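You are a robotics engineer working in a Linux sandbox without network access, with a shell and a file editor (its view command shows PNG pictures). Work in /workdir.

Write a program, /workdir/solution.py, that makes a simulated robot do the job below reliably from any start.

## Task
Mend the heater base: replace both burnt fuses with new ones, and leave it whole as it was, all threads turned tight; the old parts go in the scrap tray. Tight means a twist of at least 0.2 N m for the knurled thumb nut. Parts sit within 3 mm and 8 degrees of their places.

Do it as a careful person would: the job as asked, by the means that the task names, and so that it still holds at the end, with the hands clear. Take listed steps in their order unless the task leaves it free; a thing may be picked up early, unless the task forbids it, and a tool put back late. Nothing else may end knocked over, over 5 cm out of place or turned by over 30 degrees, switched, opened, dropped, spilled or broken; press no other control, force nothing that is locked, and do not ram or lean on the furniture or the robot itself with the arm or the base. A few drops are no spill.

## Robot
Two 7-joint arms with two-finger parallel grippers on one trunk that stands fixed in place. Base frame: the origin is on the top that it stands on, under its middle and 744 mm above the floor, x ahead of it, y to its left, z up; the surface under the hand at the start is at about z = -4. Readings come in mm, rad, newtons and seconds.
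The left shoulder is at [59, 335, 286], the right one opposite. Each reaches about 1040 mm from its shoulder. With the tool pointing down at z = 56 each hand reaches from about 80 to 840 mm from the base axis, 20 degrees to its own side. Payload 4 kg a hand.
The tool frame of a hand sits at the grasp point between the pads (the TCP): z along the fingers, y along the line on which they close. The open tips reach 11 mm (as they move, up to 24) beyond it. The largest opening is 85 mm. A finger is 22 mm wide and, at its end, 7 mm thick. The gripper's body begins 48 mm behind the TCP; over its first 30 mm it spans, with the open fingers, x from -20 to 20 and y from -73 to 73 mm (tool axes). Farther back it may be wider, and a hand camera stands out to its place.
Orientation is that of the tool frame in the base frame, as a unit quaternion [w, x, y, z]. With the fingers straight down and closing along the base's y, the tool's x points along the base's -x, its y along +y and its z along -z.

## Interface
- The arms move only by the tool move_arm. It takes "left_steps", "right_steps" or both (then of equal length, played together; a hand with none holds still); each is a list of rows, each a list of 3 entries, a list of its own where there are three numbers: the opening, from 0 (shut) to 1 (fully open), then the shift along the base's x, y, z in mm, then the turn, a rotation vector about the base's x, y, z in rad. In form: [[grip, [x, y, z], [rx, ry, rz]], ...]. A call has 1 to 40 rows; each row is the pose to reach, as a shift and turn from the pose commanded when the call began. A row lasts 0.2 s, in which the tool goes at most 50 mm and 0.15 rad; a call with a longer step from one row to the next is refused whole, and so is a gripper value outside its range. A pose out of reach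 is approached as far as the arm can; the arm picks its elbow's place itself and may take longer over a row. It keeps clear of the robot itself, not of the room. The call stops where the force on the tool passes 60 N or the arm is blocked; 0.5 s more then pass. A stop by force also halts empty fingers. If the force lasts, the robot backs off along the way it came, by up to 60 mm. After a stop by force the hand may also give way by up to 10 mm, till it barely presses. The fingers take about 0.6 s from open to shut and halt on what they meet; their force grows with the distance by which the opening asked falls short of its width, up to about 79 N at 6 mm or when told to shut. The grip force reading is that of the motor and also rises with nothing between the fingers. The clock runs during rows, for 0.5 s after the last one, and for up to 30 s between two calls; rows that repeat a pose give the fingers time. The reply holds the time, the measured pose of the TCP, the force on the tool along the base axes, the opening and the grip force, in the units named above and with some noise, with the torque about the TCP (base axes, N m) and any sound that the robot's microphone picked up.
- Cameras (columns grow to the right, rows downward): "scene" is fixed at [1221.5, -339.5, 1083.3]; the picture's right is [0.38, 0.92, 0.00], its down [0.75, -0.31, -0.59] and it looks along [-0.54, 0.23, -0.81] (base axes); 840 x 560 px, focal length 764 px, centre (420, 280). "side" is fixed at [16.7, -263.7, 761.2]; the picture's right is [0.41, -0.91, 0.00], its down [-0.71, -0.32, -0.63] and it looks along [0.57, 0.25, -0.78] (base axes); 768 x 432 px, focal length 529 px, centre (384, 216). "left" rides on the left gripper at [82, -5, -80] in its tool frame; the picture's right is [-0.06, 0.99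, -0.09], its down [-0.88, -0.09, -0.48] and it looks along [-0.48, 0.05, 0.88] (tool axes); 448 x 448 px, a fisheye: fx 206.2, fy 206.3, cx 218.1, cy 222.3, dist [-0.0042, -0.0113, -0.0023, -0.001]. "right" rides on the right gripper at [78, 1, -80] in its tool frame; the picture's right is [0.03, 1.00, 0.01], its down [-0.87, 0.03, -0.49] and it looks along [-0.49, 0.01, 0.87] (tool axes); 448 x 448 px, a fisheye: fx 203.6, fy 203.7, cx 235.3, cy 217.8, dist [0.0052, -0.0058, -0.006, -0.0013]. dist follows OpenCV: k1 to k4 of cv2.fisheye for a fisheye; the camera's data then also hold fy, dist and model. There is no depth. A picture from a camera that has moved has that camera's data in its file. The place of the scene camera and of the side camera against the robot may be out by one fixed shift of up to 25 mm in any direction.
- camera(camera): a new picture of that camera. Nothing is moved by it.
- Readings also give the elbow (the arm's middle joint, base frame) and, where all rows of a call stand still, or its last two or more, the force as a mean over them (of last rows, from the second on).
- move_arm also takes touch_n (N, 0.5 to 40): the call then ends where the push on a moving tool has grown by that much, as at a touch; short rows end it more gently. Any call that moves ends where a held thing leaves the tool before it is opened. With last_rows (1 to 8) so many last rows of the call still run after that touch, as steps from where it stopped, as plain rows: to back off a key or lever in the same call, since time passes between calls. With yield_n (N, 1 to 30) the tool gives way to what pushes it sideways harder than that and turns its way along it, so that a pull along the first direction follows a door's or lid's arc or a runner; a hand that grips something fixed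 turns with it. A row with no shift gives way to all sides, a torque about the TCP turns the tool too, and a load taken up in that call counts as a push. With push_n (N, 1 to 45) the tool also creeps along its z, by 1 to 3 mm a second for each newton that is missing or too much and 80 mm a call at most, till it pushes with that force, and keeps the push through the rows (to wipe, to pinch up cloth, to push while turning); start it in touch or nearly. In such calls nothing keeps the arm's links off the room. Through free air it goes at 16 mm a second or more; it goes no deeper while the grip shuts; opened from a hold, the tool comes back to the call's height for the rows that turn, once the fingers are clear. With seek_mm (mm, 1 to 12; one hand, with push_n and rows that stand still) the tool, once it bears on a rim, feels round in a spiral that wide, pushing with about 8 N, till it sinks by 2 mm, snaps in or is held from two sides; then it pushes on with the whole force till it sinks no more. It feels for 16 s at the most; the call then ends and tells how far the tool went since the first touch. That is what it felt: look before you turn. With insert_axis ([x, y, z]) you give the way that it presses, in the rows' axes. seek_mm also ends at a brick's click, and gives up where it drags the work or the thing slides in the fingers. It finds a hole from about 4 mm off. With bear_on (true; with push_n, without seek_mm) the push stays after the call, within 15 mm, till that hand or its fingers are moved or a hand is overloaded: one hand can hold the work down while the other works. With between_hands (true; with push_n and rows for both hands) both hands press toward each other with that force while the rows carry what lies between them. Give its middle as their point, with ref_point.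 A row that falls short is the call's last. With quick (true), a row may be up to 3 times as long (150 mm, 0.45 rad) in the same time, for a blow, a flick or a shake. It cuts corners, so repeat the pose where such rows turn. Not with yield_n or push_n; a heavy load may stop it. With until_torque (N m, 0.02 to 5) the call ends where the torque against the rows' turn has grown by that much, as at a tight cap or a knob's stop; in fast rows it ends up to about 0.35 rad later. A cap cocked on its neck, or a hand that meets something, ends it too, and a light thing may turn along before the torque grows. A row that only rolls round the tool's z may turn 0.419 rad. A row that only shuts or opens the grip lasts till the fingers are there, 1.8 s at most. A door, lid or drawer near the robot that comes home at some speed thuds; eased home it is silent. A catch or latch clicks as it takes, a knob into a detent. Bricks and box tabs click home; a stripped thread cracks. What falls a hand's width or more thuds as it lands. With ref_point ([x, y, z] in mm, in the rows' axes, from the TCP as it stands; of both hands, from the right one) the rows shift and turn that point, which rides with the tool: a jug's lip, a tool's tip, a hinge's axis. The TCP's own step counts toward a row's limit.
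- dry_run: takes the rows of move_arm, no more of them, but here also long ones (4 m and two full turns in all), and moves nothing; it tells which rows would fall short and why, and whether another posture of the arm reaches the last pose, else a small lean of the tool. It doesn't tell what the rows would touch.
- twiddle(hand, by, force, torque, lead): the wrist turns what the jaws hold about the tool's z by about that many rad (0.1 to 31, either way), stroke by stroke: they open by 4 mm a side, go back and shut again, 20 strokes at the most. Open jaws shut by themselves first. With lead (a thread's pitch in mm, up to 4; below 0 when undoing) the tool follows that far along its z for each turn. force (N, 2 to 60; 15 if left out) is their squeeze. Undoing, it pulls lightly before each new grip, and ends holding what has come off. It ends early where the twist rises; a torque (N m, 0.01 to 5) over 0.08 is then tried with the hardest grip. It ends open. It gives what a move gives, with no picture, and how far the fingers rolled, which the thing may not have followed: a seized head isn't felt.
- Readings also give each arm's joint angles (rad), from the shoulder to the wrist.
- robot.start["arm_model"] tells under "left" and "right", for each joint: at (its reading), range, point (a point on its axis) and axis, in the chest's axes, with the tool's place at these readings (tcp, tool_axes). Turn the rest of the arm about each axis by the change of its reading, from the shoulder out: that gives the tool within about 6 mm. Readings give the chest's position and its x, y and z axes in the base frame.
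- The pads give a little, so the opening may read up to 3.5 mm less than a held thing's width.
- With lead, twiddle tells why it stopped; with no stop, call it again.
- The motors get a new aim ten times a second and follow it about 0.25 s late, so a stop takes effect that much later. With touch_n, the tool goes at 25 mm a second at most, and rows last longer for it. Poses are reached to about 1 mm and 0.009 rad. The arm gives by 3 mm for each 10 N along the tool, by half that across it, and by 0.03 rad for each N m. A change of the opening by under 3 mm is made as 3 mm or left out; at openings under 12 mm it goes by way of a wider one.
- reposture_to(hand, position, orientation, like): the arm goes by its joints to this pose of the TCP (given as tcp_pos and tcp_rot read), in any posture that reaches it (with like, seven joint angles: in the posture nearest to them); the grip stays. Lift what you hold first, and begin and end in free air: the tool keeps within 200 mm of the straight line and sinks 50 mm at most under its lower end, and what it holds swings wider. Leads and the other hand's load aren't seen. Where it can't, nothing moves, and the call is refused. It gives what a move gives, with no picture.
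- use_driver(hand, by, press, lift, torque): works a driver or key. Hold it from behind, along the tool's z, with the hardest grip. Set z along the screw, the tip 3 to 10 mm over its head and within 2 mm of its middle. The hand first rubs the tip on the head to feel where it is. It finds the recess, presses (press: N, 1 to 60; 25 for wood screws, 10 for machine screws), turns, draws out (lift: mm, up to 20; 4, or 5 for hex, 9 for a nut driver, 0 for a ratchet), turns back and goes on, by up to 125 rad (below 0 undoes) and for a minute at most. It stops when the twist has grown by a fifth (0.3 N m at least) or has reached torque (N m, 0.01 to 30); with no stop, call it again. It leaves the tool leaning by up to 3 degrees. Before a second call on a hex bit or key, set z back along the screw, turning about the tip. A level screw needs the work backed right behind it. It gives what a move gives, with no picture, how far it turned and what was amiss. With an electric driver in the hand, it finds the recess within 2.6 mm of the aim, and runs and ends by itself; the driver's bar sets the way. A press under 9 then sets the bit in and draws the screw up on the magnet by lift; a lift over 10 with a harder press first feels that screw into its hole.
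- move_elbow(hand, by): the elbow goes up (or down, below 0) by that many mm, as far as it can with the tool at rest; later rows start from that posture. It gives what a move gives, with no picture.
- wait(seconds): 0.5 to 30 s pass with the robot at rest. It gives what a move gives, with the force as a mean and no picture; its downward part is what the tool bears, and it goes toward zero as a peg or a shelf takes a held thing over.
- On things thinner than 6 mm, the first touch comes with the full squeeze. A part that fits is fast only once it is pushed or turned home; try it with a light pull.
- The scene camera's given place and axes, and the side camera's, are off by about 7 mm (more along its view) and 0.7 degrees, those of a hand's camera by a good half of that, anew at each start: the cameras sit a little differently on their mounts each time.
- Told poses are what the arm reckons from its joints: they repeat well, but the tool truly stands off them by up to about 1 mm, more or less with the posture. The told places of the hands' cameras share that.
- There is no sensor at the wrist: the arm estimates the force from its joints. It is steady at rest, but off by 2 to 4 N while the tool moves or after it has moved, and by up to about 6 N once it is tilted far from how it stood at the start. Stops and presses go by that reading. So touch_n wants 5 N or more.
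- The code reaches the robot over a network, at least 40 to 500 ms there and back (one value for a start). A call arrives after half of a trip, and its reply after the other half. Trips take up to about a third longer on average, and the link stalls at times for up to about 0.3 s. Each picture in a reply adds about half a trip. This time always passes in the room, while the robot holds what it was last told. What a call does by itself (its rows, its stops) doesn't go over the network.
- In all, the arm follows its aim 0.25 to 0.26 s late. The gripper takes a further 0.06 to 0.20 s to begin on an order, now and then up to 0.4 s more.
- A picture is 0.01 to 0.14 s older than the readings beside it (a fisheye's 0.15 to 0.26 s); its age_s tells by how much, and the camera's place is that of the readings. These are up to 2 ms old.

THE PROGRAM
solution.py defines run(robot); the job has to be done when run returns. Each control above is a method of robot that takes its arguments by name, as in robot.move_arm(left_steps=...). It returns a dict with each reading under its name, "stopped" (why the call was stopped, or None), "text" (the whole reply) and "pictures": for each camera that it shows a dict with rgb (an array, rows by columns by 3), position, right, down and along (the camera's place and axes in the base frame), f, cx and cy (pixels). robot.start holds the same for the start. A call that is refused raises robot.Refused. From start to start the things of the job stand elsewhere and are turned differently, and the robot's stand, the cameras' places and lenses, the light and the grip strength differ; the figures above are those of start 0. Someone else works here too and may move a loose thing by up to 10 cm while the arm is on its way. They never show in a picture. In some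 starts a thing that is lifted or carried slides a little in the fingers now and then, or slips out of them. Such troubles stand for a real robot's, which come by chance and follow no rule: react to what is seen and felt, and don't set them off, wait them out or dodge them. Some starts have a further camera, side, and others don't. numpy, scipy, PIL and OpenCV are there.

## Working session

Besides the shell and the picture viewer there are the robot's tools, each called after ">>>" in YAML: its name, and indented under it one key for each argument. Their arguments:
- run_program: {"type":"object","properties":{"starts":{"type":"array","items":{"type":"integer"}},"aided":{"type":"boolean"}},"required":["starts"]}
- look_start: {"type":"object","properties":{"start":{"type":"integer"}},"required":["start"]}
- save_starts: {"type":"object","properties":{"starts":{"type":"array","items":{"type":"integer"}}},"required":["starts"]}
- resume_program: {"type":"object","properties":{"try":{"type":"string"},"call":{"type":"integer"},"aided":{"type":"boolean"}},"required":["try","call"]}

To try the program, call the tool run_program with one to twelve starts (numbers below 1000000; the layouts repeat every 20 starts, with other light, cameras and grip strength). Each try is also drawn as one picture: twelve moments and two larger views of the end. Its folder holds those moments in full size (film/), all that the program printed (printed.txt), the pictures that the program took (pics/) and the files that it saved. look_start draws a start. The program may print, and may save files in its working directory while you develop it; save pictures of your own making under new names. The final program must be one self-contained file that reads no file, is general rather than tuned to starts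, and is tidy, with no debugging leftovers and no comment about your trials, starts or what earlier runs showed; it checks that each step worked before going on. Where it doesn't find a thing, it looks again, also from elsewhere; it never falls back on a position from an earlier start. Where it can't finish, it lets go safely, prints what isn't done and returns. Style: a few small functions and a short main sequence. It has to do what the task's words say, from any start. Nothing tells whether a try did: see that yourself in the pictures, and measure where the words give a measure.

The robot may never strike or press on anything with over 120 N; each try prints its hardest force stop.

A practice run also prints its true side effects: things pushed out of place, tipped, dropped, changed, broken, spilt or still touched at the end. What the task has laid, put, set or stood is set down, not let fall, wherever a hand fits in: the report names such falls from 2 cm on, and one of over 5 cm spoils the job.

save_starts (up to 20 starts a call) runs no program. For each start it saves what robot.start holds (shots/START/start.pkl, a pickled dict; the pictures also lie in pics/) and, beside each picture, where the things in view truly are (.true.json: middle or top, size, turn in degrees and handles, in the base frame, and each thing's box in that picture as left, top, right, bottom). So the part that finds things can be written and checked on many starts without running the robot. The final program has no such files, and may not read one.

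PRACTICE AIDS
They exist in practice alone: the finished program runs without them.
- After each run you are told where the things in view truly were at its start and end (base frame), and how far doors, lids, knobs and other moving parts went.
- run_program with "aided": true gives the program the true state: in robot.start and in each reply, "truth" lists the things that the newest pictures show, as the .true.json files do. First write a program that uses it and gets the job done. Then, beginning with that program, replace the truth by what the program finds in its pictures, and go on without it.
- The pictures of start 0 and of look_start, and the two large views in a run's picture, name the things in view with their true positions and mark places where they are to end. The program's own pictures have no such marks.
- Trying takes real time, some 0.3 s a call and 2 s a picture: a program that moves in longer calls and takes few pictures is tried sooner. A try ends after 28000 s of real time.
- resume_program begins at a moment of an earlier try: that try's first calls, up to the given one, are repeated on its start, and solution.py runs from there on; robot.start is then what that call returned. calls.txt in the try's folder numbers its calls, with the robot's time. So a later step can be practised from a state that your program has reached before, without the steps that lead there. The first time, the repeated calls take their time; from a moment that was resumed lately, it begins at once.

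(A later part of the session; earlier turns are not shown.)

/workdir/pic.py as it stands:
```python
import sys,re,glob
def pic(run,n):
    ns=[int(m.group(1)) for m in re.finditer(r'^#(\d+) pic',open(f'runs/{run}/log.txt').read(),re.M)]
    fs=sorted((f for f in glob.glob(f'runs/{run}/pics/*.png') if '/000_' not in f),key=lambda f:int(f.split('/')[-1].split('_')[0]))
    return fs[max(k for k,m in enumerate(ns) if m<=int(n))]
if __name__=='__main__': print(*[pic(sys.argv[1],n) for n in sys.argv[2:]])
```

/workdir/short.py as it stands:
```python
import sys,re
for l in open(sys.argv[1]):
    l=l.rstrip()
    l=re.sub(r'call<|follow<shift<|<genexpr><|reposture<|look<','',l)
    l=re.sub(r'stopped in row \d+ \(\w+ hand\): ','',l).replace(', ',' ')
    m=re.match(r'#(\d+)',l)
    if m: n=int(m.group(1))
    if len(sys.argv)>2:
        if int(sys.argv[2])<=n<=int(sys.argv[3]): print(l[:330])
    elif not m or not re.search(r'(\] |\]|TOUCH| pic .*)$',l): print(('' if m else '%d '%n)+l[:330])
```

>>> run_program:
  starts: [60,61,62,63,65,69,71,72,74,75,77,79]
  aided: true

```text
start 60: the program ran to its end; ended at 1022 s after 474 calls; force stops 0; side effects: none; picture: runs/017_start60/film.png
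truly, at the start (base frame, mm): clamp bar middle [567.0, 16.0, 41.0], turned 0.0 degrees; new fuse middle [234.0, -56.0, 4.0], turned 105.0 degrees; new fuse middle [418.0, 138.0, 4.0], turned 160.0 degrees; knurled thumb nut middle [567.0, 16.0, 55.0], turned -109.0 degrees; burnt fuse middle [567.0, -7.0, 35.0], turned 0.0 degrees; scrap tray top [807.0, -125.0, -1.0], turned 21.0 degrees; leaflet middle [557.0, 295.0, 135.0], turned 4.0 degrees; coffee maker heater base middle [533.0, 16.0, 34.0], turned 0.0 degrees
truly, at the end (base frame, mm): clamp bar middle [568.0, 15.0, 41.0], turned -1.0 degrees; new fuse middle [568.0, 39.0, 35.0], turned 179.0 degrees; new fuse middle [567.0, -8.0, 35.0], turned 180.0 degrees; knurled thumb nut middle [567.0, 16.0, 54.0], turned -18.0 degrees; burnt fuse middle [811.0, -145.0, 8.0], turned -90.0 degrees; burnt fuse middle [795.0, -102.0, 8.0], turned -60.0 degrees; scrap tray top [807.0, -125.0, -1.0], turned 21.0 degrees; coffee maker heater base middle [533.0, 16.0, 34.0], turned -1.0 degrees; leaflet middle [557.0, 295.0, 135.0], turned 4.0 degrees; scrap tray middle [807.0, -125.0, 10.0], turned 21.0 degrees
#172 burnt fuse: a pose is out of reach
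#191 burnt fuse: a pose is out of reach
#211 burnt fuse: a pose is out of reach

start 61: the program ran to its end; ended at 879 s after 394 calls; force stops 0; side effects: none; picture: runs/017_start61/film.png
truly, at the start (base frame, mm): clamp bar middle [222.0, 23.0, 46.0], turned -146.0 degrees; new fuse middle [298.0, -94.0, 5.0], turned -115.0 degrees; new fuse middle [508.0, 202.0, 5.0], turned -31.0 degrees; knurled thumb nut middle [222.0, 23.0, 61.0], turned 128.0 degrees; burnt fuse middle [236.0, 2.0, 39.0], turned -146.0 degrees; scrap tray top [117.0, -183.0, 0.0], turned -149.0 degrees; leaflet middle [425.0, -210.0, 122.0], turned -150.0 degrees; coffee maker heater base middle [253.0, 44.0, 39.0], turned -146.0 degrees; scrap tray middle [117.0, -183.0, 11.0], turned -149.0 degrees
truly, at the end (base frame, mm): clamp bar middle [221.0, 23.0, 46.0], turned -146.0 degrees; new fuse middle [236.0, 2.0, 39.0], turned -146.0 degrees; knurled thumb nut middle [222.0, 23.0, 60.0], turned -68.0 degrees; burnt fuse middle [108.0, -164.0, 9.0], turned -150.0 degrees; burnt fuse middle [132.0, -204.0, 9.0], turned -90.0 degrees; scrap tray top [117.0, -183.0, 0.0], turned -149.0 degrees; coffee maker heater base middle [253.0, 44.0, 39.0], turned -146.0 degrees; leaflet middle [425.0, -210.0, 122.0], turned -150.0 degrees; scrap tray middle [117.0, -183.0, 11.0], turned -149.0 degrees

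start 62: the program ran to its end; ended at 1285 s after 589 calls; force stops 0; side effects: none; picture: runs/017_start62/film.png
truly, at the start (base frame, mm): clamp bar middle [217.0, -52.0, 48.0], turned -122.0 degrees; new fuse middle [264.0, 202.0, 9.0], turned -169.0 degrees; new fuse middle [171.0, 112.0, 9.0], turned 123.0 degrees; knurled thumb nut middle [217.0, -52.0, 62.0], turned -122.0 degrees; burnt fuse middle [196.0, -39.0, 42.0], turned -122.0 degrees; burnt fuse middle [238.0, -65.0, 42.0], turned -122.0 degrees; scrap tray top [135.0, -236.0, 3.0], turned -126.0 degrees; leaflet middle [444.0, -205.0, 136.0], turned -129.0 degrees; coffee maker heater base middle [237.0, -21.0, 41.0], turned -122.0 degrees
truly, at the end (base frame, mm): clamp bar middle [216.0, -52.0, 48.0], turned -123.0 degrees; new fuse middle [196.0, -39.0, 41.0], turned -123.0 degrees; new fuse middle [238.0, -65.0, 42.0], turned 57.0 degrees; knurled thumb nut middle [217.0, -52.0, 62.0], turned 75.0 degrees; burnt fuse middle [162.0, -252.0, 13.0], turned -90.0 degrees; burnt fuse middle [119.0, -225.0, 13.0], turned -90.0 degrees; scrap tray top [135.0, -236.0, 3.0], turned -126.0 degrees; coffee maker heater base middle [236.0, -22.0, 41.0], turned -123.0 degrees; scrap tray middle [135.0, -236.0, 14.0], turned -126.0 degrees; leaflet middle [444.0, -205.0, 136.0], turned -129.0 degrees
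#384 thumb nut: the arm fell short of a pose

start 63: the program ran to its end; ended at 782 s after 413 calls; force stops 0; side effects: none; picture: runs/017_start63/film.png
truly, at the start (base frame, mm): clamp bar middle [428.0, 23.0, 46.0], turned -174.0 degrees; new fuse middle [508.0, 146.0, 8.0], turned -86.0 degrees; new fuse middle [620.0, -56.0, 8.0], turned -34.0 degrees; knurled thumb nut middle [428.0, 23.0, 60.0], turned -40.0 degrees; burnt fuse middle [426.0, 47.0, 40.0], turned -174.0 degrees; scrap tray top [156.0, 77.0, 4.0], turned 179.0 degrees; leaflet middle [495.0, -209.0, 135.0], turned -176.0 degrees; coffee maker heater base middle [462.0, 27.0, 39.0], turned -174.0 degrees; scrap tray middle [156.0, 77.0, 15.0], turned 179.0 degrees
truly, at the end (base frame, mm): clamp bar middle [427.0, 23.0, 46.0], turned -175.0 degrees; new fuse middle [426.0, 47.0, 40.0], turned 6.0 degrees; new fuse middle [430.0, 0.0, 40.0], turned 5.0 degrees; knurled thumb nut middle [428.0, 23.0, 59.0], turned -62.0 degrees; burnt fuse middle [152.0, 103.0, 12.0], turned -150.0 degrees; burnt fuse middle [157.0, 54.0, 12.0], turned -150.0 degrees; scrap tray top [156.0, 77.0, 4.0], turned 179.0 degrees; coffee maker heater base middle [462.0, 27.0, 39.0], turned -174.0 degrees; leaflet middle [495.0, -209.0, 135.0], turned -176.0 degrees; scrap tray middle [156.0, 77.0, 15.0], turned 179.0 degrees

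start 65: the program ran to its end; ended at 374 s after 146 calls; force stops 0; side effects: cm nut is still touched; picture: runs/017_start65/film.png
truly, at the start (base frame, mm): clamp bar middle [336.0, 182.0, 49.0], turned -136.0 degrees; new fuse middle [355.0, 399.0, 8.0], turned 42.0 degrees; new fuse middle [524.0, 420.0, 8.0], turned -61.0 degrees; knurled thumb nut middle [336.0, 183.0, 63.0], turned -136.0 degrees; burnt fuse middle [318.0, 201.0, 42.0], turned -136.0 degrees; scrap tray top [139.0, 127.0, 2.0], turned -117.0 degrees; leaflet middle [476.0, 27.0, 122.0], turned -141.0 degrees; coffee maker heater base middle [363.0, 209.0, 42.0], turned -136.0 degrees; scrap tray middle [139.0, 127.0, 13.0], turned -117.0 degrees
truly, at the end (base frame, mm): clamp bar middle [336.0, 182.0, 49.0], turned -136.0 degrees; new fuse middle [355.0, 399.0, 8.0], turned 42.0 degrees; new fuse middle [524.0, 420.0, 8.0], turned -61.0 degrees; knurled thumb nut middle [335.0, 183.0, 223.0], turned 93.0 degrees; burnt fuse middle [318.0, 200.0, 42.0], turned -136.0 degrees; scrap tray top [139.0, 127.0, 2.0], turned -117.0 degrees; coffee maker heater base middle [363.0, 208.0, 42.0], turned -136.0 degrees; leaflet middle [476.0, 27.0, 122.0], turned -141.0 degrees; scrap tray middle [139.0, 127.0, 13.0], turned -117.0 degrees
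#136 thumb nut: no clear way for the arm
#138 thumb nut: no clear way for the arm
#140 thumb nut: no clear way for the arm
#142 thumb nut: no clear way for the arm
#144 thumb nut: no clear way for the arm
#144 not done: the thumb nut could not be moved

start 69: the program ran to its end; ended at 909 s after 422 calls; force stops 0; side effects: none; picture: runs/017_start69/film.png
truly, at the start (base frame, mm): clamp bar middle [349.0, -6.0, 35.0], turned -93.0 degrees; new fuse middle [589.0, 225.0, -1.0], turned -90.0 degrees; new fuse middle [435.0, 168.0, -1.0], turned -117.0 degrees; knurled thumb nut middle [349.0, -6.0, 48.0], turned -93.0 degrees; burnt fuse middle [372.0, -7.0, 30.0], turned -93.0 degrees; scrap tray top [237.0, -252.0, -6.0], turned -129.0 degrees; leaflet middle [645.0, -24.0, 115.0], turned -87.0 degrees; coffee maker heater base middle [351.0, 28.0, 29.0], turned -93.0 degrees; scrap tray middle [237.0, -252.0, 4.0], turned -129.0 degrees
truly, at the end (base frame, mm): clamp bar middle [348.0, -6.0, 35.0], turned -94.0 degrees; new fuse middle [371.0, -7.0, 30.0], turned -94.0 degrees; knurled thumb nut middle [349.0, -6.0, 48.0], turned -95.0 degrees; burnt fuse middle [260.0, -268.0, 3.0], turned -120.0 degrees; burnt fuse middle [221.0, -236.0, 3.0], turned -150.0 degrees; scrap tray top [237.0, -252.0, -6.0], turned -129.0 degrees; coffee maker heater base middle [351.0, 28.0, 29.0], turned -94.0 degrees; leaflet middle [645.0, -24.0, 115.0], turned -87.0 degrees; scrap tray middle [237.0, -252.0, 4.0], turned -129.0 degrees

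start 71: the program ran to its end; ended at 49 s after 26 calls; force stops 0; side effects: none; picture: runs/017_start71/film.png
truly, at the start (base frame, mm): clamp bar middle [232.0, 56.0, 49.0], turned -122.0 degrees; new fuse middle [393.0, 223.0, 9.0], turned -70.0 degrees; new fuse middle [387.0, 61.0, 9.0], turned -74.0 degrees; knurled thumb nut middle [232.0, 56.0, 65.0], turned -164.0 degrees; burnt fuse middle [253.0, 43.0, 43.0], turned -122.0 degrees; scrap tray top [95.0, -122.0, 4.0], turned -157.0 degrees; leaflet middle [495.0, -42.0, 140.0], turned -123.0 degrees; coffee maker heater base middle [251.0, 88.0, 42.0], turned -122.0 degrees; scrap tray middle [95.0, -122.0, 15.0], turned -157.0 degrees
truly, at the end (base frame, mm): clamp bar middle [232.0, 56.0, 49.0], turned -122.0 degrees; new fuse middle [393.0, 223.0, 9.0], turned -70.0 degrees; new fuse middle [387.0, 61.0, 9.0], turned -74.0 degrees; knurled thumb nut middle [232.0, 56.0, 65.0], turned -164.0 degrees; scrap tray top [95.0, -122.0, 4.0], turned -157.0 degrees; coffee maker heater base middle [251.0, 88.0, 42.0], turned -122.0 degrees; leaflet middle [495.0, -42.0, 140.0], turned -123.0 degrees; scrap tray middle [95.0, -122.0, 15.0], turned -157.0 degrees
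#24 not done: no clear way for the arm

start 72: the program ran to its end; ended at 1283 s after 673 calls; force stops 0; side effects: none; picture: runs/017_start72/film.png
truly, at the start (base frame, mm): clamp bar middle [476.0, -21.0, 42.0], turned -7.0 degrees; new fuse middle [193.0, 118.0, 1.0], turned -55.0 degrees; new fuse middle [221.0, 11.0, 1.0], turned 89.0 degrees; knurled thumb nut middle [476.0, -21.0, 56.0], turned -7.0 degrees; burnt fuse middle [473.0, -47.0, 35.0], turned -7.0 degrees; scrap tray top [725.0, -144.0, -4.0], turned 11.0 degrees; leaflet middle [595.0, 226.0, 120.0], turned 3.0 degrees; coffee maker heater base middle [439.0, -17.0, 35.0], turned -7.0 degrees; scrap tray middle [725.0, -144.0, 7.0], turned 11.0 degrees
truly, at the end (base frame, mm): clamp bar middle [477.0, -21.0, 42.0], turned -7.0 degrees; new fuse middle [473.0, -47.0, 35.0], turned 173.0 degrees; knurled thumb nut middle [476.0, -22.0, 62.0], turned 92.0 degrees; burnt fuse middle [737.0, -164.0, 5.0], turned -60.0 degrees; burnt fuse middle [726.0, -114.0, 5.0], turned -60.0 degrees; scrap tray top [725.0, -144.0, -4.0], turned 11.0 degrees; leaflet middle [595.0, 226.0, 120.0], turned 3.0 degrees; coffee maker heater base middle [439.0, -17.0, 35.0], turned -7.0 degrees
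#230 new fuse: the fingers missed the new fuse
#252 new fuse: the new fuse did not go into its seat
#331 clamp bar: stopped in row 5 (right hand): the held thing left the tool; the commanded pose is now the measured one
#348 clamp bar: the clamp bar slipped out of the fingers
#427 thumb nut: the arm fell short of a pose
#533 thumb nut: the thumb nut slipped out of the fingers
#577 thumb nut: reposture_to was refused: it found no way there; nothing moved
#626 thumb nut: reposture_to was refused: it found no way there; nothing moved
#671 thumb nut: reposture_to was refused: it found no way there; nothing moved
#671 not done: the thumb nut could not be moved

start 74: the program ran to its end; ended at 493 s after 238 calls; force stops 0; side effects: cm fuse2 is still touched; picture: runs/017_start74/film.png
truly, at the start (base frame, mm): clamp bar middle [224.0, 199.0, 40.0], turned -99.0 degrees; new fuse middle [298.0, 398.0, 5.0], turned -23.0 degrees; new fuse middle [241.0, 419.0, 5.0], turned 175.0 degrees; knurled thumb nut middle [224.0, 199.0, 54.0], turned 43.0 degrees; burnt fuse middle [202.0, 203.0, 35.0], turned -99.0 degrees; scrap tray top [178.0, 22.0, 0.0], turned -77.0 degrees; leaflet middle [511.0, 114.0, 120.0], turned -95.0 degrees; scrap tray middle [178.0, 22.0, 12.0], turned -77.0 degrees; coffee maker heater base middle [229.0, 231.0, 34.0], turned -99.0 degrees
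truly, at the end (base frame, mm): clamp bar middle [304.0, -108.0, 2.0], turned -99.0 degrees; new fuse middle [298.0, 398.0, 5.0], turned -23.0 degrees; new fuse middle [239.0, 417.0, 176.0], turned 175.0 degrees; knurled thumb nut middle [328.0, 36.0, 3.0], turned -140.0 degrees; burnt fuse middle [205.0, 28.0, 9.0], turned -90.0 degrees; burnt fuse middle [156.0, 20.0, 9.0], turned -60.0 degrees; scrap tray top [178.0, 22.0, 0.0], turned -77.0 degrees; coffee maker heater base middle [228.0, 232.0, 34.0], turned -99.0 degrees; leaflet middle [511.0, 114.0, 120.0], turned -95.0 degrees; scrap tray middle [178.0, 22.0, 12.0], turned -77.0 degrees
#228 new fuse: no clear way for the arm
#231 new fuse: no clear way for the arm
#233 new fuse: no clear way for the arm
#235 new fuse: no clear way for the arm
#237 new fuse: no clear way for the arm
#237 not done: the new fuse could not be moved
#238 CRASH Trouble('the arm fell short of a pose')

start 75: the program ran to its end; ended at 800 s after 322 calls; force stops 0; side effects: none; picture: runs/017_start75/film.png
truly, at the start (base frame, mm): clamp bar middle [302.0, 256.0, 42.0], turned -90.0 degrees; new fuse middle [321.0, 591.0, 5.0], turned 98.0 degrees; new fuse middle [174.0, 418.0, 5.0], turned -102.0 degrees; knurled thumb nut middle [302.0, 256.0, 56.0], turned 79.0 degrees; scrap tray top [238.0, 20.0, 1.0], turned -93.0 degrees; scrap tray middle [238.0, 20.0, 13.0], turned -93.0 degrees; leaflet middle [549.0, 267.0, 128.0], turned -102.0 degrees; coffee maker heater base middle [302.0, 289.0, 35.0], turned -90.0 degrees
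truly, at the end (base frame, mm): clamp bar middle [330.0, -157.0, 3.0], turned -90.0 degrees; new fuse middle [321.0, 591.0, 5.0], turned 98.0 degrees; new fuse middle [174.0, 418.0, 5.0], turned -102.0 degrees; knurled thumb nut middle [425.0, -61.0, 4.0], turned -88.0 degrees; burnt fuse middle [272.0, 20.0, 10.0], turned -60.0 degrees; burnt fuse middle [218.0, 20.0, 10.0], turned -61.0 degrees; scrap tray top [238.0, 20.0, 1.0], turned -93.0 degrees; coffee maker heater base middle [302.0, 289.0, 35.0], turned -90.0 degrees; leaflet middle [549.0, 267.0, 128.0], turned -102.0 degrees; scrap tray middle [238.0, 20.0, 13.0], turned -93.0 degrees
#118 thumb nut: the arm fell short of a pose
#312 new fuse: the new fuse can't be gripped where it lies
#314 new fuse: the new fuse can't be gripped where it lies
#316 new fuse: the new fuse can't be gripped where it lies
#318 new fuse: the new fuse can't be gripped where it lies
#320 new fuse: the new fuse can't be gripped where it lies
#320 not done: the new fuse could not be moved

start 77: the program ran to its end; ended at 212 s after 96 calls; force stops 0; side effects: none; picture: runs/017_start77/film.png
truly, at the start (base frame, mm): clamp bar middle [263.0, 127.0, 40.0], turned -91.0 degrees; new fuse middle [287.0, 349.0, 3.0], turned -13.0 degrees; new fuse middle [139.0, 173.0, 3.0], turned -82.0 degrees; knurled thumb nut middle [263.0, 127.0, 54.0], turned 154.0 degrees; burnt fuse middle [239.0, 127.0, 34.0], turned -91.0 degrees; scrap tray top [161.0, -109.0, -2.0], turned -87.0 degrees; leaflet middle [475.0, -9.0, 132.0], turned -91.0 degrees; coffee maker heater base middle [263.0, 161.0, 33.0], turned -91.0 degrees; scrap tray middle [161.0, -109.0, 9.0], turned -87.0 degrees
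truly, at the end (base frame, mm): clamp bar middle [265.0, 127.0, 48.0], turned -90.0 degrees; new fuse middle [287.0, 349.0, 3.0], turned -13.0 degrees; new fuse middle [139.0, 173.0, 3.0], turned -82.0 degrees; knurled thumb nut middle [266.0, 127.0, 65.0], turned -63.0 degrees; burnt fuse middle [241.0, 127.0, 45.0], turned -90.0 degrees; scrap tray top [161.0, -109.0, -2.0], turned -87.0 degrees; coffee maker heater base middle [264.0, 161.0, 42.0], turned -91.0 degrees; leaflet middle [475.0, -9.0, 132.0], turned -91.0 degrees; scrap tray middle [161.0, -109.0, 9.0], turned -87.0 degrees
#52 thumb nut: the arm fell short of a pose
#75 thumb nut: the arm fell short of a pose
#81 thumb nut: the fingers met the thumb nut
#87 thumb nut: the fingers met the thumb nut
#93 thumb nut: the fingers met the thumb nut
#94 not done: the thumb nut could not be moved

start 79: the program ran to its end; ended at 502 s after 229 calls; force stops 0; side effects: cm fuse2 is still touched; picture: runs/017_start79/film.png
truly, at the start (base frame, mm): clamp bar middle [254.0, 248.0, 44.0], turned -98.0 degrees; new fuse middle [264.0, 438.0, 7.0], turned 16.0 degrees; new fuse middle [223.0, 574.0, 7.0], turned 78.0 degrees; knurled thumb nut middle [254.0, 248.0, 57.0], turned -98.0 degrees; scrap tray top [194.0, -27.0, 3.0], turned -114.0 degrees; leaflet middle [478.0, 228.0, 123.0], turned -110.0 degrees; scrap tray middle [194.0, -27.0, 14.0], turned -114.0 degrees; coffee maker heater base middle [259.0, 282.0, 38.0], turned -98.0 degrees
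truly, at the end (base frame, mm): clamp bar middle [257.0, 84.0, 4.0], turned -67.0 degrees; new fuse middle [264.0, 438.0, 7.0], turned 16.0 degrees; new fuse middle [222.0, 574.0, 107.0], turned 79.0 degrees; knurled thumb nut middle [160.0, 108.0, 6.0], turned 103.0 degrees; burnt fuse middle [215.0, -35.0, 11.0], turned -60.0 degrees; burnt fuse middle [169.0, -20.0, 11.0], turned -60.0 degrees; scrap tray top [194.0, -27.0, 3.0], turned -114.0 degrees; scrap tray middle [194.0, -27.0, 14.0], turned -114.0 degrees; coffee maker heater base middle [259.0, 282.0, 38.0], turned -98.0 degrees; leaflet middle [478.0, 228.0, 123.0], turned -110.0 degrees
#217 new fuse: no clear way for the arm
#221 new fuse: no clear way for the arm
#223 new fuse: no clear way for the arm
#225 new fuse: no clear way for the arm
#227 new fuse: no clear way for the arm
#227 not done: the new fuse could not be moved
```

```bash
cd /workdir; python short.py runs/017_start77/log.txt 33 80 | cut -c1-190 | sed 's/<unscrew//;s/<take//;s/stay<grip/grip/'
```

```text
#33 r <genexpr> t70 [263.1 125.1 100.3] F [-0.5 -0.3 0.3] Mz 0.08 w 39.7 0.1 q3,7 [-0.03 0.009]
#34 r <genexpr> t71 [261.9 126.4 90.6] F [-0.9 1.3 -0.6] Mz 0.07 w 39.7 0.2 q3,7 [-0.024 -0.003]
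#35 r <genexpr> t74 [262.0 126.5 72.1] F [0.6 -0.3 0.6] Mz 0.12 w 39.7 0.0 q3,7 [-0.023 -0.012]
#36 r stroke t76 [263.0 126.1 75.0] F [0.0 -1.2 -1.3] Mz -0.03 w 39.7 0.2 q3,7 [0.237 -0.805]
#37 r grip<stroke t77 [263.4 126.6 75.7] F [-0.9 1.3 -0.3] Mz -0.04 w 25.3 51.6 q3,7 [0.237 -0.803]
#38 r stroke t81 [260.8 127.8 76.1] F [0.2 4.1 0.0] Mz -0.06 w 25.3 51.7 q3,7 [-0.297 0.782]
#39 r grip<stroke t83 [260.8 127.8 76.1] F [1.9 0.9 -1.5] Mz -0.06 w 40.0 0.1 q3,7 [-0.298 0.785]
#40 r stroke t87 [263.7 123.4 73.6] F [0.8 0.1 0.2] Mz 0.06 w 40.0 0.0 q3,7 [0.225 -0.812]
#41 r grip<stroke t88 [263.9 126.8 74.9] F [0.9 2.8 0.2] Mz 0.04 w 25.6 52.1 q3,7 [0.223 -0.812]
#42 r stroke t92 [260.6 127.3 75.7] F [0.1 6.7 -1.3] Mz 0.09 w 25.3 51.8 q3,7 [-0.312 0.768]
#43 r grip<stroke t94 [260.6 127.6 76.2] F [1.7 0.7 -1.2] Mz 0.09 w 40.0 0.1 q3,7 [-0.314 0.77]
#44 r stroke t98 [263.7 122.3 74.5] F [0.7 0.1 -0.6] Mz 0.0 w 40.0 0.0 q3,7 [0.201 -0.803]
#45 r grip<stroke t99 [263.2 126.6 74.8] F [-0.1 6.1 -0.3] Mz -0.08 w 25.6 52.1 q3,7 [0.197 -0.801]
#46 r stroke t103 [261.1 126.4 75.7] F [0.1 6.0 -0.9] Mz 0.07 w 25.3 51.9 q3,7 [-0.321 0.756]
#47 r grip<stroke t106 [261.1 126.7 75.2] F [2.1 -0.9 -1.3] Mz 0.11 w 40.0 0.0 q3,7 [-0.323 0.757]
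#48 r stroke t109 [264.4 121.8 75.1] F [1.3 -0.9 -1.5] Mz 0.09 w 40.0 0.0 q3,7 [0.192 -0.81]
#49 r grip<stroke t111 [264.4 126.2 76.7] F [0.3 8.6 -1.0] Mz 0.05 w 25.6 51.5 q3,7 [0.188 -0.806]
#50 r stroke t115 [260.6 127.4 76.1] F [-1.6 10.0 -1.4] Mz 0.08 w 25.3 51.7 q3,7 [-0.335 0.75]
#51 r grip<stroke t117 [260.6 127.6 75.9] F [1.1 -0.2 -1.2] Mz 0.1 w 40.0 0.1 q3,7 [-0.335 0.752]
#52 r stroke t121 [265.2 119.8 73.0] F [1.2 -1.1 -0.7] Mz 0.04 w 40.0 0.0 q3,7 [0.18 -0.81]
>>> thumb nut: the arm fell short of a pose
#53 r follow<rise<move t123 [265.5 120.1 130.1] F [1.4 -0.4 0.1] Mz 0.06 w 40.0 0.0 q3,7 [0.194 -0.831]
#54 r travel<approach t127 [262.3 125.9 127.0] F [-0.4 -2.3 1.0] Mz 0.04 w 40.0 0.0 q3,7 [-0.024 0.0]
#55 pic right hover_over_seat
heater [0.1  0.25] 0.55
#56 r <genexpr> t129 [262.8 126.6 100.5] F [1.5 0.5 0.3] Mz 0.17 w 40.0 0.0 q3,7 [-0.023 -0.01]
#57 r <genexpr> t130 [262.8 126.2 92.1] F [0.2 -1.1 -0.3] Mz 0.09 w 40.0 0.0 q3,7 [-0.026 -0.002]
#58 r <genexpr> t132 [263.0 125.5 70.8] F [0.3 -0.8 -2.0] Mz 0.2 w 40.0 0.0 q3,7 [-0.026 -0.003]
#59 r stroke t135 [261.9 126.8 75.5] F [2.7 -0.2 -0.2] Mz 0.08 w 40.0 0.0 q3,7 [0.241 -0.812]
#60 r grip<stroke t136 [261.7 126.7 75.3] F [2.7 -0.2 -0.3] Mz 0.06 w 25.6 51.9 q3,7 [0.239 -0.812]
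#61 r stroke t140 [262.3 126.3 75.7] F [-2.3 1.7 0.7] Mz -0.04 w 25.6 52.2 q3,7 [-0.3 0.787]
#62 r grip<stroke t141 [263.5 125.9 75.6] F [0.6 0.3 1.4] Mz -0.02 w 40.3 0.1 q3,7 [-0.3 0.791]
#63 r stroke t145 [263.0 126.0 74.8] F [0.2 -0.1 0.2] Mz 0.0 w 40.3 0.1 q3,7 [0.25 -0.796]
#64 r grip<stroke t147 [262.8 126.6 75.2] F [0.1 2.0 0.8] Mz -0.02 w 25.9 51.7 q3,7 [0.25 -0.798]
#65 r stroke t151 [261.6 127.2 75.6] F [-0.2 2.7 -0.4] Mz -0.06 w 25.9 51.6 q3,7 [-0.288 0.791]
#66 r grip<stroke t152 [261.6 127.2 75.6] F [1.2 -0.6 -0.6] Mz -0.05 w 40.0 0.1 q3,7 [-0.29 0.792]
#67 r stroke t156 [263.4 125.0 75.3] F [1.0 1.4 -0.8] Mz 0.14 w 40.0 0.1 q3,7 [0.236 -0.806]
#68 r grip<stroke t158 [262.9 126.6 75.8] F [-1.0 3.2 -1.5] Mz 0.14 w 25.9 52.2 q3,7 [0.232 -0.805]
#69 r stroke t162 [260.8 127.4 75.8] F [-1.0 5.9 0.1] Mz 0.08 w 25.9 51.8 q3,7 [-0.307 0.773]
#70 r grip<stroke t163 [260.8 127.5 75.7] F [0.6 0.4 -0.4] Mz 0.09 w 40.0 0.0 q3,7 [-0.307 0.773]
#71 r stroke t167 [265.1 121.8 74.6] F [0.9 0.1 -1.0] Mz 0.04 w 40.0 0.1 q3,7 [0.215 -0.812]
#72 r grip<stroke t169 [264.2 126.8 75.4] F [2.1 6.7 -1.9] Mz 0.01 w 25.9 51.7 q3,7 [0.213 -0.812]
#73 r stroke t173 [260.3 128.3 76.6] F [-5.8 13.3 -1.7] Mz 0.06 w 25.6 51.5 q3,7 [-0.319 0.763]
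#74 r grip<stroke t175 [259.9 129.0 75.9] F [-0.7 2.9 -2.3] Mz 0.15 w 40.3 0.0 q3,7 [-0.319 0.763]
#75 r stroke t179 [266.3 119.1 73.9] F [-1.9 2.4 -1.5] Mz 0.02 w 40.3 0.5 q3,7 [0.202 -0.813]
>>> thumb nut: the arm fell short of a pose
#76 r follow<rise<move t181 [266.7 119.0 130.5] F [0.3 0.0 0.1] Mz -0.01 w 40.3 0.2 q3,7 [0.218 -0.836]
#77 r travel<approach t184 [262.9 126.3 126.6] F [1.0 1.0 -0.6] Mz 0.01 w 40.3 0.0 q3,7 [-0.031 -0.014]
#78 pic right hover_over_seat
heater [ 1.1  -0.53] 0.31
#79 r <genexpr> t186 [262.1 124.5 100.8] F [0.4 1.1 -1.2] Mz 0.06 w 40.3 0.1 q3,7 [-0.038 0.0]
#80 r <genexpr> t188 [262.0 124.8 91.3] F [-1.7 1.6 -2.0] Mz 0.05 w 40.3 0.1 q3,7 [-0.04 -0.003]
```

```bash
cd /workdir && python short.py runs/017_start75/log.txt 110 120 | cut -c1-190| sed 's/<unscrew//;s/<take//;s/stay<grip/grip/'; echo; python short.py runs/017_start62/log.txt 378 386 | cut -c1-190| sed 's/<unscrew//;s/<take//;s/stay<grip/grip/'
```

```text
#110 r stroke t306 [304.2 252.3 75.9] F [1.3 0.1 -1.7] Mz 0.23 w 40.0 0.1 q3,7 [0.051 -0.949]
#111 r grip<stroke t307 [304.1 255.5 77.1] F [2.2 5.9 -1.1] Mz 0.07 w 24.8 62.4 q3,7 [0.049 -0.948]
#112 r stroke t311 [299.6 257.3 78.8] F [0.6 9.2 0.5] Mz 0.15 w 24.8 63.1 q3,7 [-0.393 0.794]
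#113 r grip<stroke t313 [299.6 257.3 78.6] F [-0.9 -0.5 -1.9] Mz 0.14 w 40.0 0.0 q3,7 [-0.393 0.794]
#114 r stroke t318 [302.9 250.6 74.6] F [-0.7 -0.2 -1.5] Mz 0.16 w 40.0 0.0 q3,7 [0.049 -0.944]
#115 r grip<stroke t319 [302.8 255.1 77.4] F [0.6 9.0 -0.2] Mz 0.09 w 24.8 62.2 q3,7 [0.047 -0.946]
#116 r stroke t324 [299.9 256.4 77.7] F [-0.5 9.5 -0.2] Mz 0.16 w 24.8 63.0 q3,7 [-0.396 0.792]
#117 r grip<stroke t325 [299.7 256.5 77.2] F [-0.3 -0.1 -0.4] Mz 0.14 w 40.4 0.1 q3,7 [-0.396 0.792]
#118 r stroke t330 [302.9 250.0 75.5] F [0.0 -0.4 -0.2] Mz 0.19 w 40.4 0.0 q3,7 [0.045 -0.951]
>>> thumb nut: the arm fell short of a pose
#119 r follow<rise<move t332 [303.3 249.5 130.2] F [0.0 0.1 -2.1] Mz -0.01 w 40.4 0.0 q3,7 [0.047 -0.953]
#120 r travel<approach t336 [301.3 255.5 129.4] F [0.6 0.3 -1.1] Mz 0.16 w 40.4 0.1 q3,7 [-0.016 0.007]

#378 l stroke t754 [217.5 -51.4 83.9] F [-0.1 10.0 4.5] Mz -0.04 w 27.6 82.6 q3,7 [-0.365 0.689]
#379 l grip<stroke t756 [217.5 -51.4 83.9] F [-0.7 0.4 -1.4] Mz -0.12 w 40.1 0.0 q3,7 [-0.363 0.686]
#380 l stroke t759 [216.1 -56.9 82.2] F [0.1 -0.1 -1.5] Mz 0.04 w 40.1 0.2 q3,7 [0.168 -0.838]
#381 l grip<stroke t761 [216.4 -51.2 82.6] F [1.6 8.9 4.2] Mz -0.08 w 26.9 82.7 q3,7 [0.175 -0.841]
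#382 l stroke t765 [217.5 -51.4 82.5] F [-0.3 12.5 4.6] Mz 0.08 w 26.9 82.7 q3,7 [-0.377 0.7]
#383 l grip<stroke t767 [217.5 -51.4 82.5] F [0.1 -0.8 -0.9] Mz 0.05 w 40.3 0.1 q3,7 [-0.377 0.7]
#384 l stroke t771 [215.4 -58.0 83.7] F [0.2 2.2 -0.9] Mz 0.04 w 40.3 1.4 q3,7 [0.178 -0.874]
>>> thumb nut: the arm fell short of a pose
#385 l follow<rise<move t773 [216.1 -58.6 130.2] F [-0.4 0.7 -0.1] Mz 0.06 w 40.3 0.0 q3,7 [0.194 -0.894]
#386 l travel<approach t776 [217.1 -52.0 135.9] F [-0.3 -0.2 -0.2] Mz -0.02 w 40.3 0.1 q3,7 [-0.024 -0.002]
```

```bash
cd /workdir && python short.py runs/017_start72/log.txt | cut -c1-220 | sed 's/<unscrew//;s/<take//;s/stay<grip/grip/;s/; the commanded pose is now the measured one//'
```

```text
8 <[473.51 -17.33   0.  ] 353.1 1.041> <[ 710.17 -134.81    0.  ] 10.6 1.081> <[569.27 138.5    0.  ] 1.0 0.988>
31 <[476.59 -21.43  -8.6 ] 353.1 1.058> [ 5.59 -3.72 -1.2  -0.    0.   -0.  ] <[576.   132.04   0.  ] 2.5 1.028> ERR [ 0.59 -0.43] 0 tilt 0
34 heater [-0.03  0.04] 0.55
134 lift test 0.6528389238294899 0.22561645203154637
150 heater [0.68 0.56] 0.64
173 heater [-0.35 -0.49] 0.69
182 tray <[ 727.5  -142.46    0.  ] 8.0 0.982> 0.88091147 ERR [2.5  1.54] -3 tilt 0
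184 tray <[ 731.15 -139.78    0.  ] 12.8 0.987> 0.8367833 ERR [6.15 4.22] 2 tilt 0
191 tray <[ 726.99 -142.58    0.  ] 20.1 0.986> 0.8369604 ERR [1.99 1.42] 9 tilt 0
195 heater [0.34 0.6 ] 0.61
204 tray <[ 730.53 -137.82    0.  ] 190.8 0.989> 0.7824413 ERR [5.53 6.18] -0 tilt 0
211 tray <[ 731.32 -136.56    0.  ] 191.4 0.985> 0.71831167 ERR [6.32 7.44] 0 tilt 0
219 close new fuse <[220.86   8.77  -8.6 ] -93.5 1.058> 0.68 ERR [-0.14 -2.23] -3 tilt 0
223 again new fuse <[221.16  10.42  -8.6 ] -91.0 1.058> 0.8392857142857143 ERR [ 0.16 -0.58] 0 tilt 0
230 >>> new fuse: the fingers missed the new fuse
235 close new fuse <[184.84  74.3   -8.6 ] 83.5 1.058> 0.7 ERR [ 0.84 -0.7 ] -5 tilt 0
238 again new fuse <[185.03  74.95  -8.6 ] 88.1 1.058> 0.8928571428571429 ERR [ 1.03 -0.05] 0 tilt 0
249 heater [-0.49 -0.23] 0.68
252 fit new fuse [0.36 0.44 3.24]
252 >>> new fuse: the new fuse did not go into its seat
266 close new fuse <[ 326.47 -181.77   -8.6 ] 144.0 1.058> 0.8 ERR [-0.53 -0.77] 1 tilt 0
269 again new fuse <[ 327.88 -180.45   -8.6 ] 142.8 1.058> 0.9464285714285714 ERR [0.88 0.55] -0 tilt 0
280 heater [ 0.14 -0.45] 0.64
283 fit new fuse [-0.42  0.64  0.34]
286 seated new fuse [0.16 1.55 0.  ] 1.3 0.46
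297 close new fuse <[194.06 117.79  -8.6 ] -55.5 1.058> 0.73 ERR [ 1.06 -1.21] -1 tilt 0
300 again new fuse <[193.34 119.53  -8.6 ] -55.2 1.058> 0.9285714285714286 ERR [0.34 0.53] -0 tilt 0
311 heater [0.44 0.67] 0.58
314 fit new fuse [-0.4  -0.14  0.44]
317 seated new fuse [0.5  0.94 0.  ] -0.4 0.48
322 close clamp bar <[ 543.89 -227.45   -8.6 ] 143.3 1.058> 1.0 ERR [-0.11 -0.45] 0 tilt 0
325 again clamp bar <[ 544.27 -227.63   -8.6 ] 143.1 1.058> 0.9863013698630136 ERR [ 0.27 -0.63] 0 tilt 0
#331 r follow<rise<grasp t624 [544.6 -227.2 38.2] F [-1.7 -0.8 0.1] Mz -0.16 w 21.6 0.2 q3,7 [-0.019 0.691] the held thing left the tool
331 >>> clamp bar: the held thing left the tool
334 close clamp bar <[ 543.92 -227.52   -8.6 ] 143.0 1.058> 1.0 ERR [-0.08  0.48] -0 tilt 0
337 again clamp bar <[ 543.89 -227.84   -8.6 ] 142.8 1.058> 0.958904109589041 ERR [-0.11  0.16] -0 tilt 0
#344 r travel<approach t644 [545.6 -227.3 129.4] F [-1.1 -1.7 0.4] Mz -0.11 w 21.9 0.2 q3,7 [0.003 0.724] heard: thud | stopped (right hand): the held thing left the tool
348 heater [-0.79 -0.72] 0.62
348 >>> clamp bar: the clamp bar slipped out of the fingers
351 close clamp bar <[ 512.26 -221.88   -8.6 ] -66.1 1.058> 1.0 ERR [-0.74 -0.88] -0 tilt 0
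354 again clamp bar <[ 513.18 -220.84   -8.6 ] -65.8 1.058> 1.0 ERR [0.18 0.16] 0 tilt 0
365 heater [0.3 0.2] 0.55
368 fit clamp bar [0.79 0.27 0.52]
371 seated clamp bar [ 0.18 -0.49  0.  ] -0.1 0.99
374 close thumb nut <[ 448.35 -180.1    -8.6 ] 166.9 1.058> 0.91 ERR [-0.65 -1.1 ] 7 tilt 0
377 again thumb nut <[ 448.92 -178.61   -8.6 ] 155.5 1.058> 0.6111111111111112 ERR [-0.08  0.39] -5 tilt 0
386 heater [ 0.26 -0.22] 0.5
389 fit thumb nut [-0.43 -0.17  6.12]
427 >>> thumb nut: the arm fell short of a pose
430 heater [0.22 0.04] 0.54
530 lift test 0.6091126335230109 0.2305956956507271
#532 r travel<approach t1075 [477.6 -21.4 130.1] F [-1.9 -1.2 1.4] Mz -0.04 w 0.0 47.5 q3,7 [-0.391 0.771] stopped (right hand): the held thing left the tool
533 heater [-0.48 -0.36] 0.68
533 >>> thumb nut: the thumb nut slipped out of the fingers
#577 reposture_to REFUSED it found no way there; nothing moved
577 >>> thumb nut: reposture_to was refused: it found no way there; nothing moved
#626 reposture_to REFUSED it found no way there; nothing moved
626 >>> thumb nut: reposture_to was refused: it found no way there; nothing moved
#671 reposture_to REFUSED it found no way there; nothing moved
671 >>> thumb nut: reposture_to was refused: it found no way there; nothing moved
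671 >>> not done: the thumb nut could not be moved
```

```bash
cd /workdir && for r in "243 252" "329 332" "342 348" "528 536" "574 578"; do python short.py runs/017_start72/log.txt $r | cut -c1-200 | sed 's/<unscrew//;s/<take//;s/stay<grip/grip/;s/; the commanded pose is now the measured one//'; echo; done; grep -n "" runs/017_start72/calls.txt | sed -n '330,333p' | cut -c1-300
```

```text
#243 r grip<grasp t495 [185.3 75.0 24.2] F [-0.3 0.1 2.6] Mz 0.0 w 19.2 25.4 q3,7 [0.002 -1.286]
#244 r follow<rise<grasp t496 [185.5 75.0 79.5] F [-1.2 -1.3 0.6] Mz -0.11 w 19.2 25.5 q3,7 [-0.021 -1.307]
#245 l travel<give_way t498 [411.0 144.0 349.9] F [-1.5 -1.0 -0.5] Mz 0.07 w 85.2 0.0 q3,7 [-0.021 2.004]
#246 r travel<approach t500 [265.5 13.9 116.9] F [-1.1 -0.9 2.1] Mz 0.0 w 19.2 25.5 q3,7 [-0.017 -0.771]
#247 r travel<approach t503 [322.5 -62.6 150.7] F [-1.2 -1.2 1.1] Mz -0.08 w 19.2 25.2 q3,7 [-0.031 -0.246]
#248 r travel<approach t507 [474.3 -46.3 112.7] F [-2.6 -0.9 -0.6] Mz -0.03 w 19.2 25.3 q3,7 [-0.005 0.855]
#249 pic right hover_over_seat<offer<insert
heater [-0.49 -0.23] 0.68
#250 r <genexpr> t509 [473.3 -45.9 77.9] F [-1.1 -1.8 1.4] Mz 0.03 w 19.2 24.7 q3,7 [-0.003 0.843]
#251 r <genexpr> t510 [474.2 -45.8 68.0] F [-1.7 -1.9 2.1] Mz -0.04 w 19.2 25.3 q3,7 [-0.009 0.85]
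#252 r <genexpr> t512 [474.2 -45.7 61.3] F [-1.0 -2.9 0.7] Mz 0.06 w 19.2 25.1 q3,7 [-0.01 0.848] TOUCH
fit new fuse [0.36 0.44 3.24]
>>> new fuse: the new fuse did not go into its seat

#329 r <genexpr> t622 [544.3 -228.3 17.8] F [0.5 0.2 0.3] Mz 0.14 w 37.2 0.0 q3,7 [-0.021 0.698]
#330 r grip<grasp t623 [544.3 -227.6 18.0] F [-1.5 -0.1 1.1] Mz -0.11 w 26.9 31.1 q3,7 [-0.016 0.693]
#331 r follow<rise<grasp t624 [544.6 -227.2 38.2] F [-1.7 -0.8 0.1] Mz -0.16 w 21.6 0.2 q3,7 [-0.019 0.691] the held thing left the tool
>>> clamp bar: the held thing left the tool
#332 r follow<rise<move t627 [544.4 -227.7 130.3] F [-0.1 -0.9 1.4] Mz -0.09 w 21.9 0.0 q3,7 [-0.031 0.691]

#342 r grip<grasp t640 [544.3 -227.7 18.0] F [-0.7 -0.2 2.1] Mz 0.07 w 26.9 31.7 q3,7 [-0.017 0.709]
#343 r follow<rise<grasp t642 [544.3 -227.6 72.8] F [-0.2 -0.4 -0.3] Mz -0.24 w 26.9 32.1 q3,7 [-0.023 0.705]
#344 r travel<approach t644 [545.6 -227.3 129.4] F [-1.1 -1.7 0.4] Mz -0.11 w 21.9 0.2 q3,7 [0.003 0.724] heard: thud | stopped (right hand): the held thing left the tool; the commanded pose is now th
#345 r travel<approach t645 [523.3 -121.2 130.0] F [-0.5 -1.0 2.7] Mz 0.07 w 21.9 0.0 q3,7 [-0.026 0.754]
#346 r travel<approach t647 [477.8 -19.9 129.7] F [-1.9 -0.2 2.3] Mz -0.23 w 21.9 0.0 q3,7 [-0.021 0.801]
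#347 r travel<approach t648 [477.6 -20.3 115.7] F [-0.2 0.3 1.5] Mz 0.02 w 21.9 0.0 q3,7 [-0.021 0.801]
#348 pic right hover_over_seat<offer<insert
heater [-0.79 -0.72] 0.62
>>> clamp bar: the clamp bar slipped out of the fingers

#528 r stroke t1071 [477.2 -20.8 77.9] F [-4.1 0.5 1.2] Mz -0.01 w 27.5 63.7 q3,7 [-0.365 0.749]
#529 r comes_off t1072 [477.3 -21.7 85.2] F [-0.5 0.6 0.0] Mz -0.14 w 27.5 63.8 q3,7 [-0.367 0.749]
#530 pic right comes_off
lift test 0.6091126335230109 0.2305956956507271
#531 r follow<rise t1074 [477.8 -21.5 130.3] F [-1.8 -1.2 1.5] Mz -0.05 w 27.5 0.1 q3,7 [-0.391 0.771]
#532 r travel<approach t1075 [477.6 -21.4 130.1] F [-1.9 -1.2 1.4] Mz -0.04 w 0.0 47.5 q3,7 [-0.391 0.771] stopped (right hand): the held thing left the tool; the commanded pose is now the measured on
#533 pic right hover_over_seat<offer<screw_on
heater [-0.48 -0.36] 0.68
>>> thumb nut: the thumb nut slipped out of the fingers
#534 pic scene fixed_views<looks<locate
#535 pic side fixed_views<looks<locate
#536 r travel<give_way t1079 [519.3 -247.0 201.7] F [-0.4 0.0 1.2] Mz -0.13 w 0.0 47.0 q3,7 [-0.283 0.843]

#574 r travel<approach t1139 [166.4 -56.1 300.2] F [0.1 -0.3 1.6] Mz 0.0 w 0.0 47.6 q3,7 [-0.25 0.007]
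#575 pic right looks<locate
#576 r travel<approach t1141 [220.2 71.9 319.8] F [-1.8 -0.3 1.4] Mz -0.16 w 0.0 47.2 q3,7 [-0.12 0.0]
#577 reposture_to REFUSED it found no way there; nothing moved
>>> thumb nut: reposture_to was refused: it found no way there; nothing moved
#578 pic scene fixed_views<looks<locate

330:330 623.2 s move_arm
331:331 624.5 s move_arm
332:332 626.8 s move_arm
333:333 628.9 s reposture_to
```

```bash
cd /workdir && cat sheet.py | head -30; python sheet.py tmp/a.png 4 3 crop=175,165,295,295 $(python pic.py 017_start72 219 223 235 238 266 269 286 317 325 351 374 377)
```

```text
import sys
from PIL import Image, ImageDraw
# usage: sheet.py out cols scale [crop=l,t,r,b] files...
out,cols,scale=sys.argv[1],int(sys.argv[2]),float(sys.argv[3]); fs=sys.argv[4:]
crop=None
if fs[0].startswith('crop='): crop=tuple(map(int,fs[0][5:].split(','))); fs=fs[1:]
ims=[]
for f in fs:
    im=Image.open(f).convert('RGB')
    if crop: im=im.crop(crop)
    im=im.resize((int(im.width*scale),int(im.height*scale)),Image.BICUBIC)
    p=f.split('/'); ImageDraw.Draw(im).text((3,3),(p[1]+' ' if len(p)>2 else '')+p[-1],fill=(255,0,255)); ims.append(im)
w=max(i.width for i in ims);h=max(i.height for i in ims)
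W=Image.new('RGB',(w*cols,h*((len(ims)+cols-1)//cols)))
for k,im in enumerate(ims): W.paste(im,(w*(k%cols),h*(k//cols)))
W.save(out)
```

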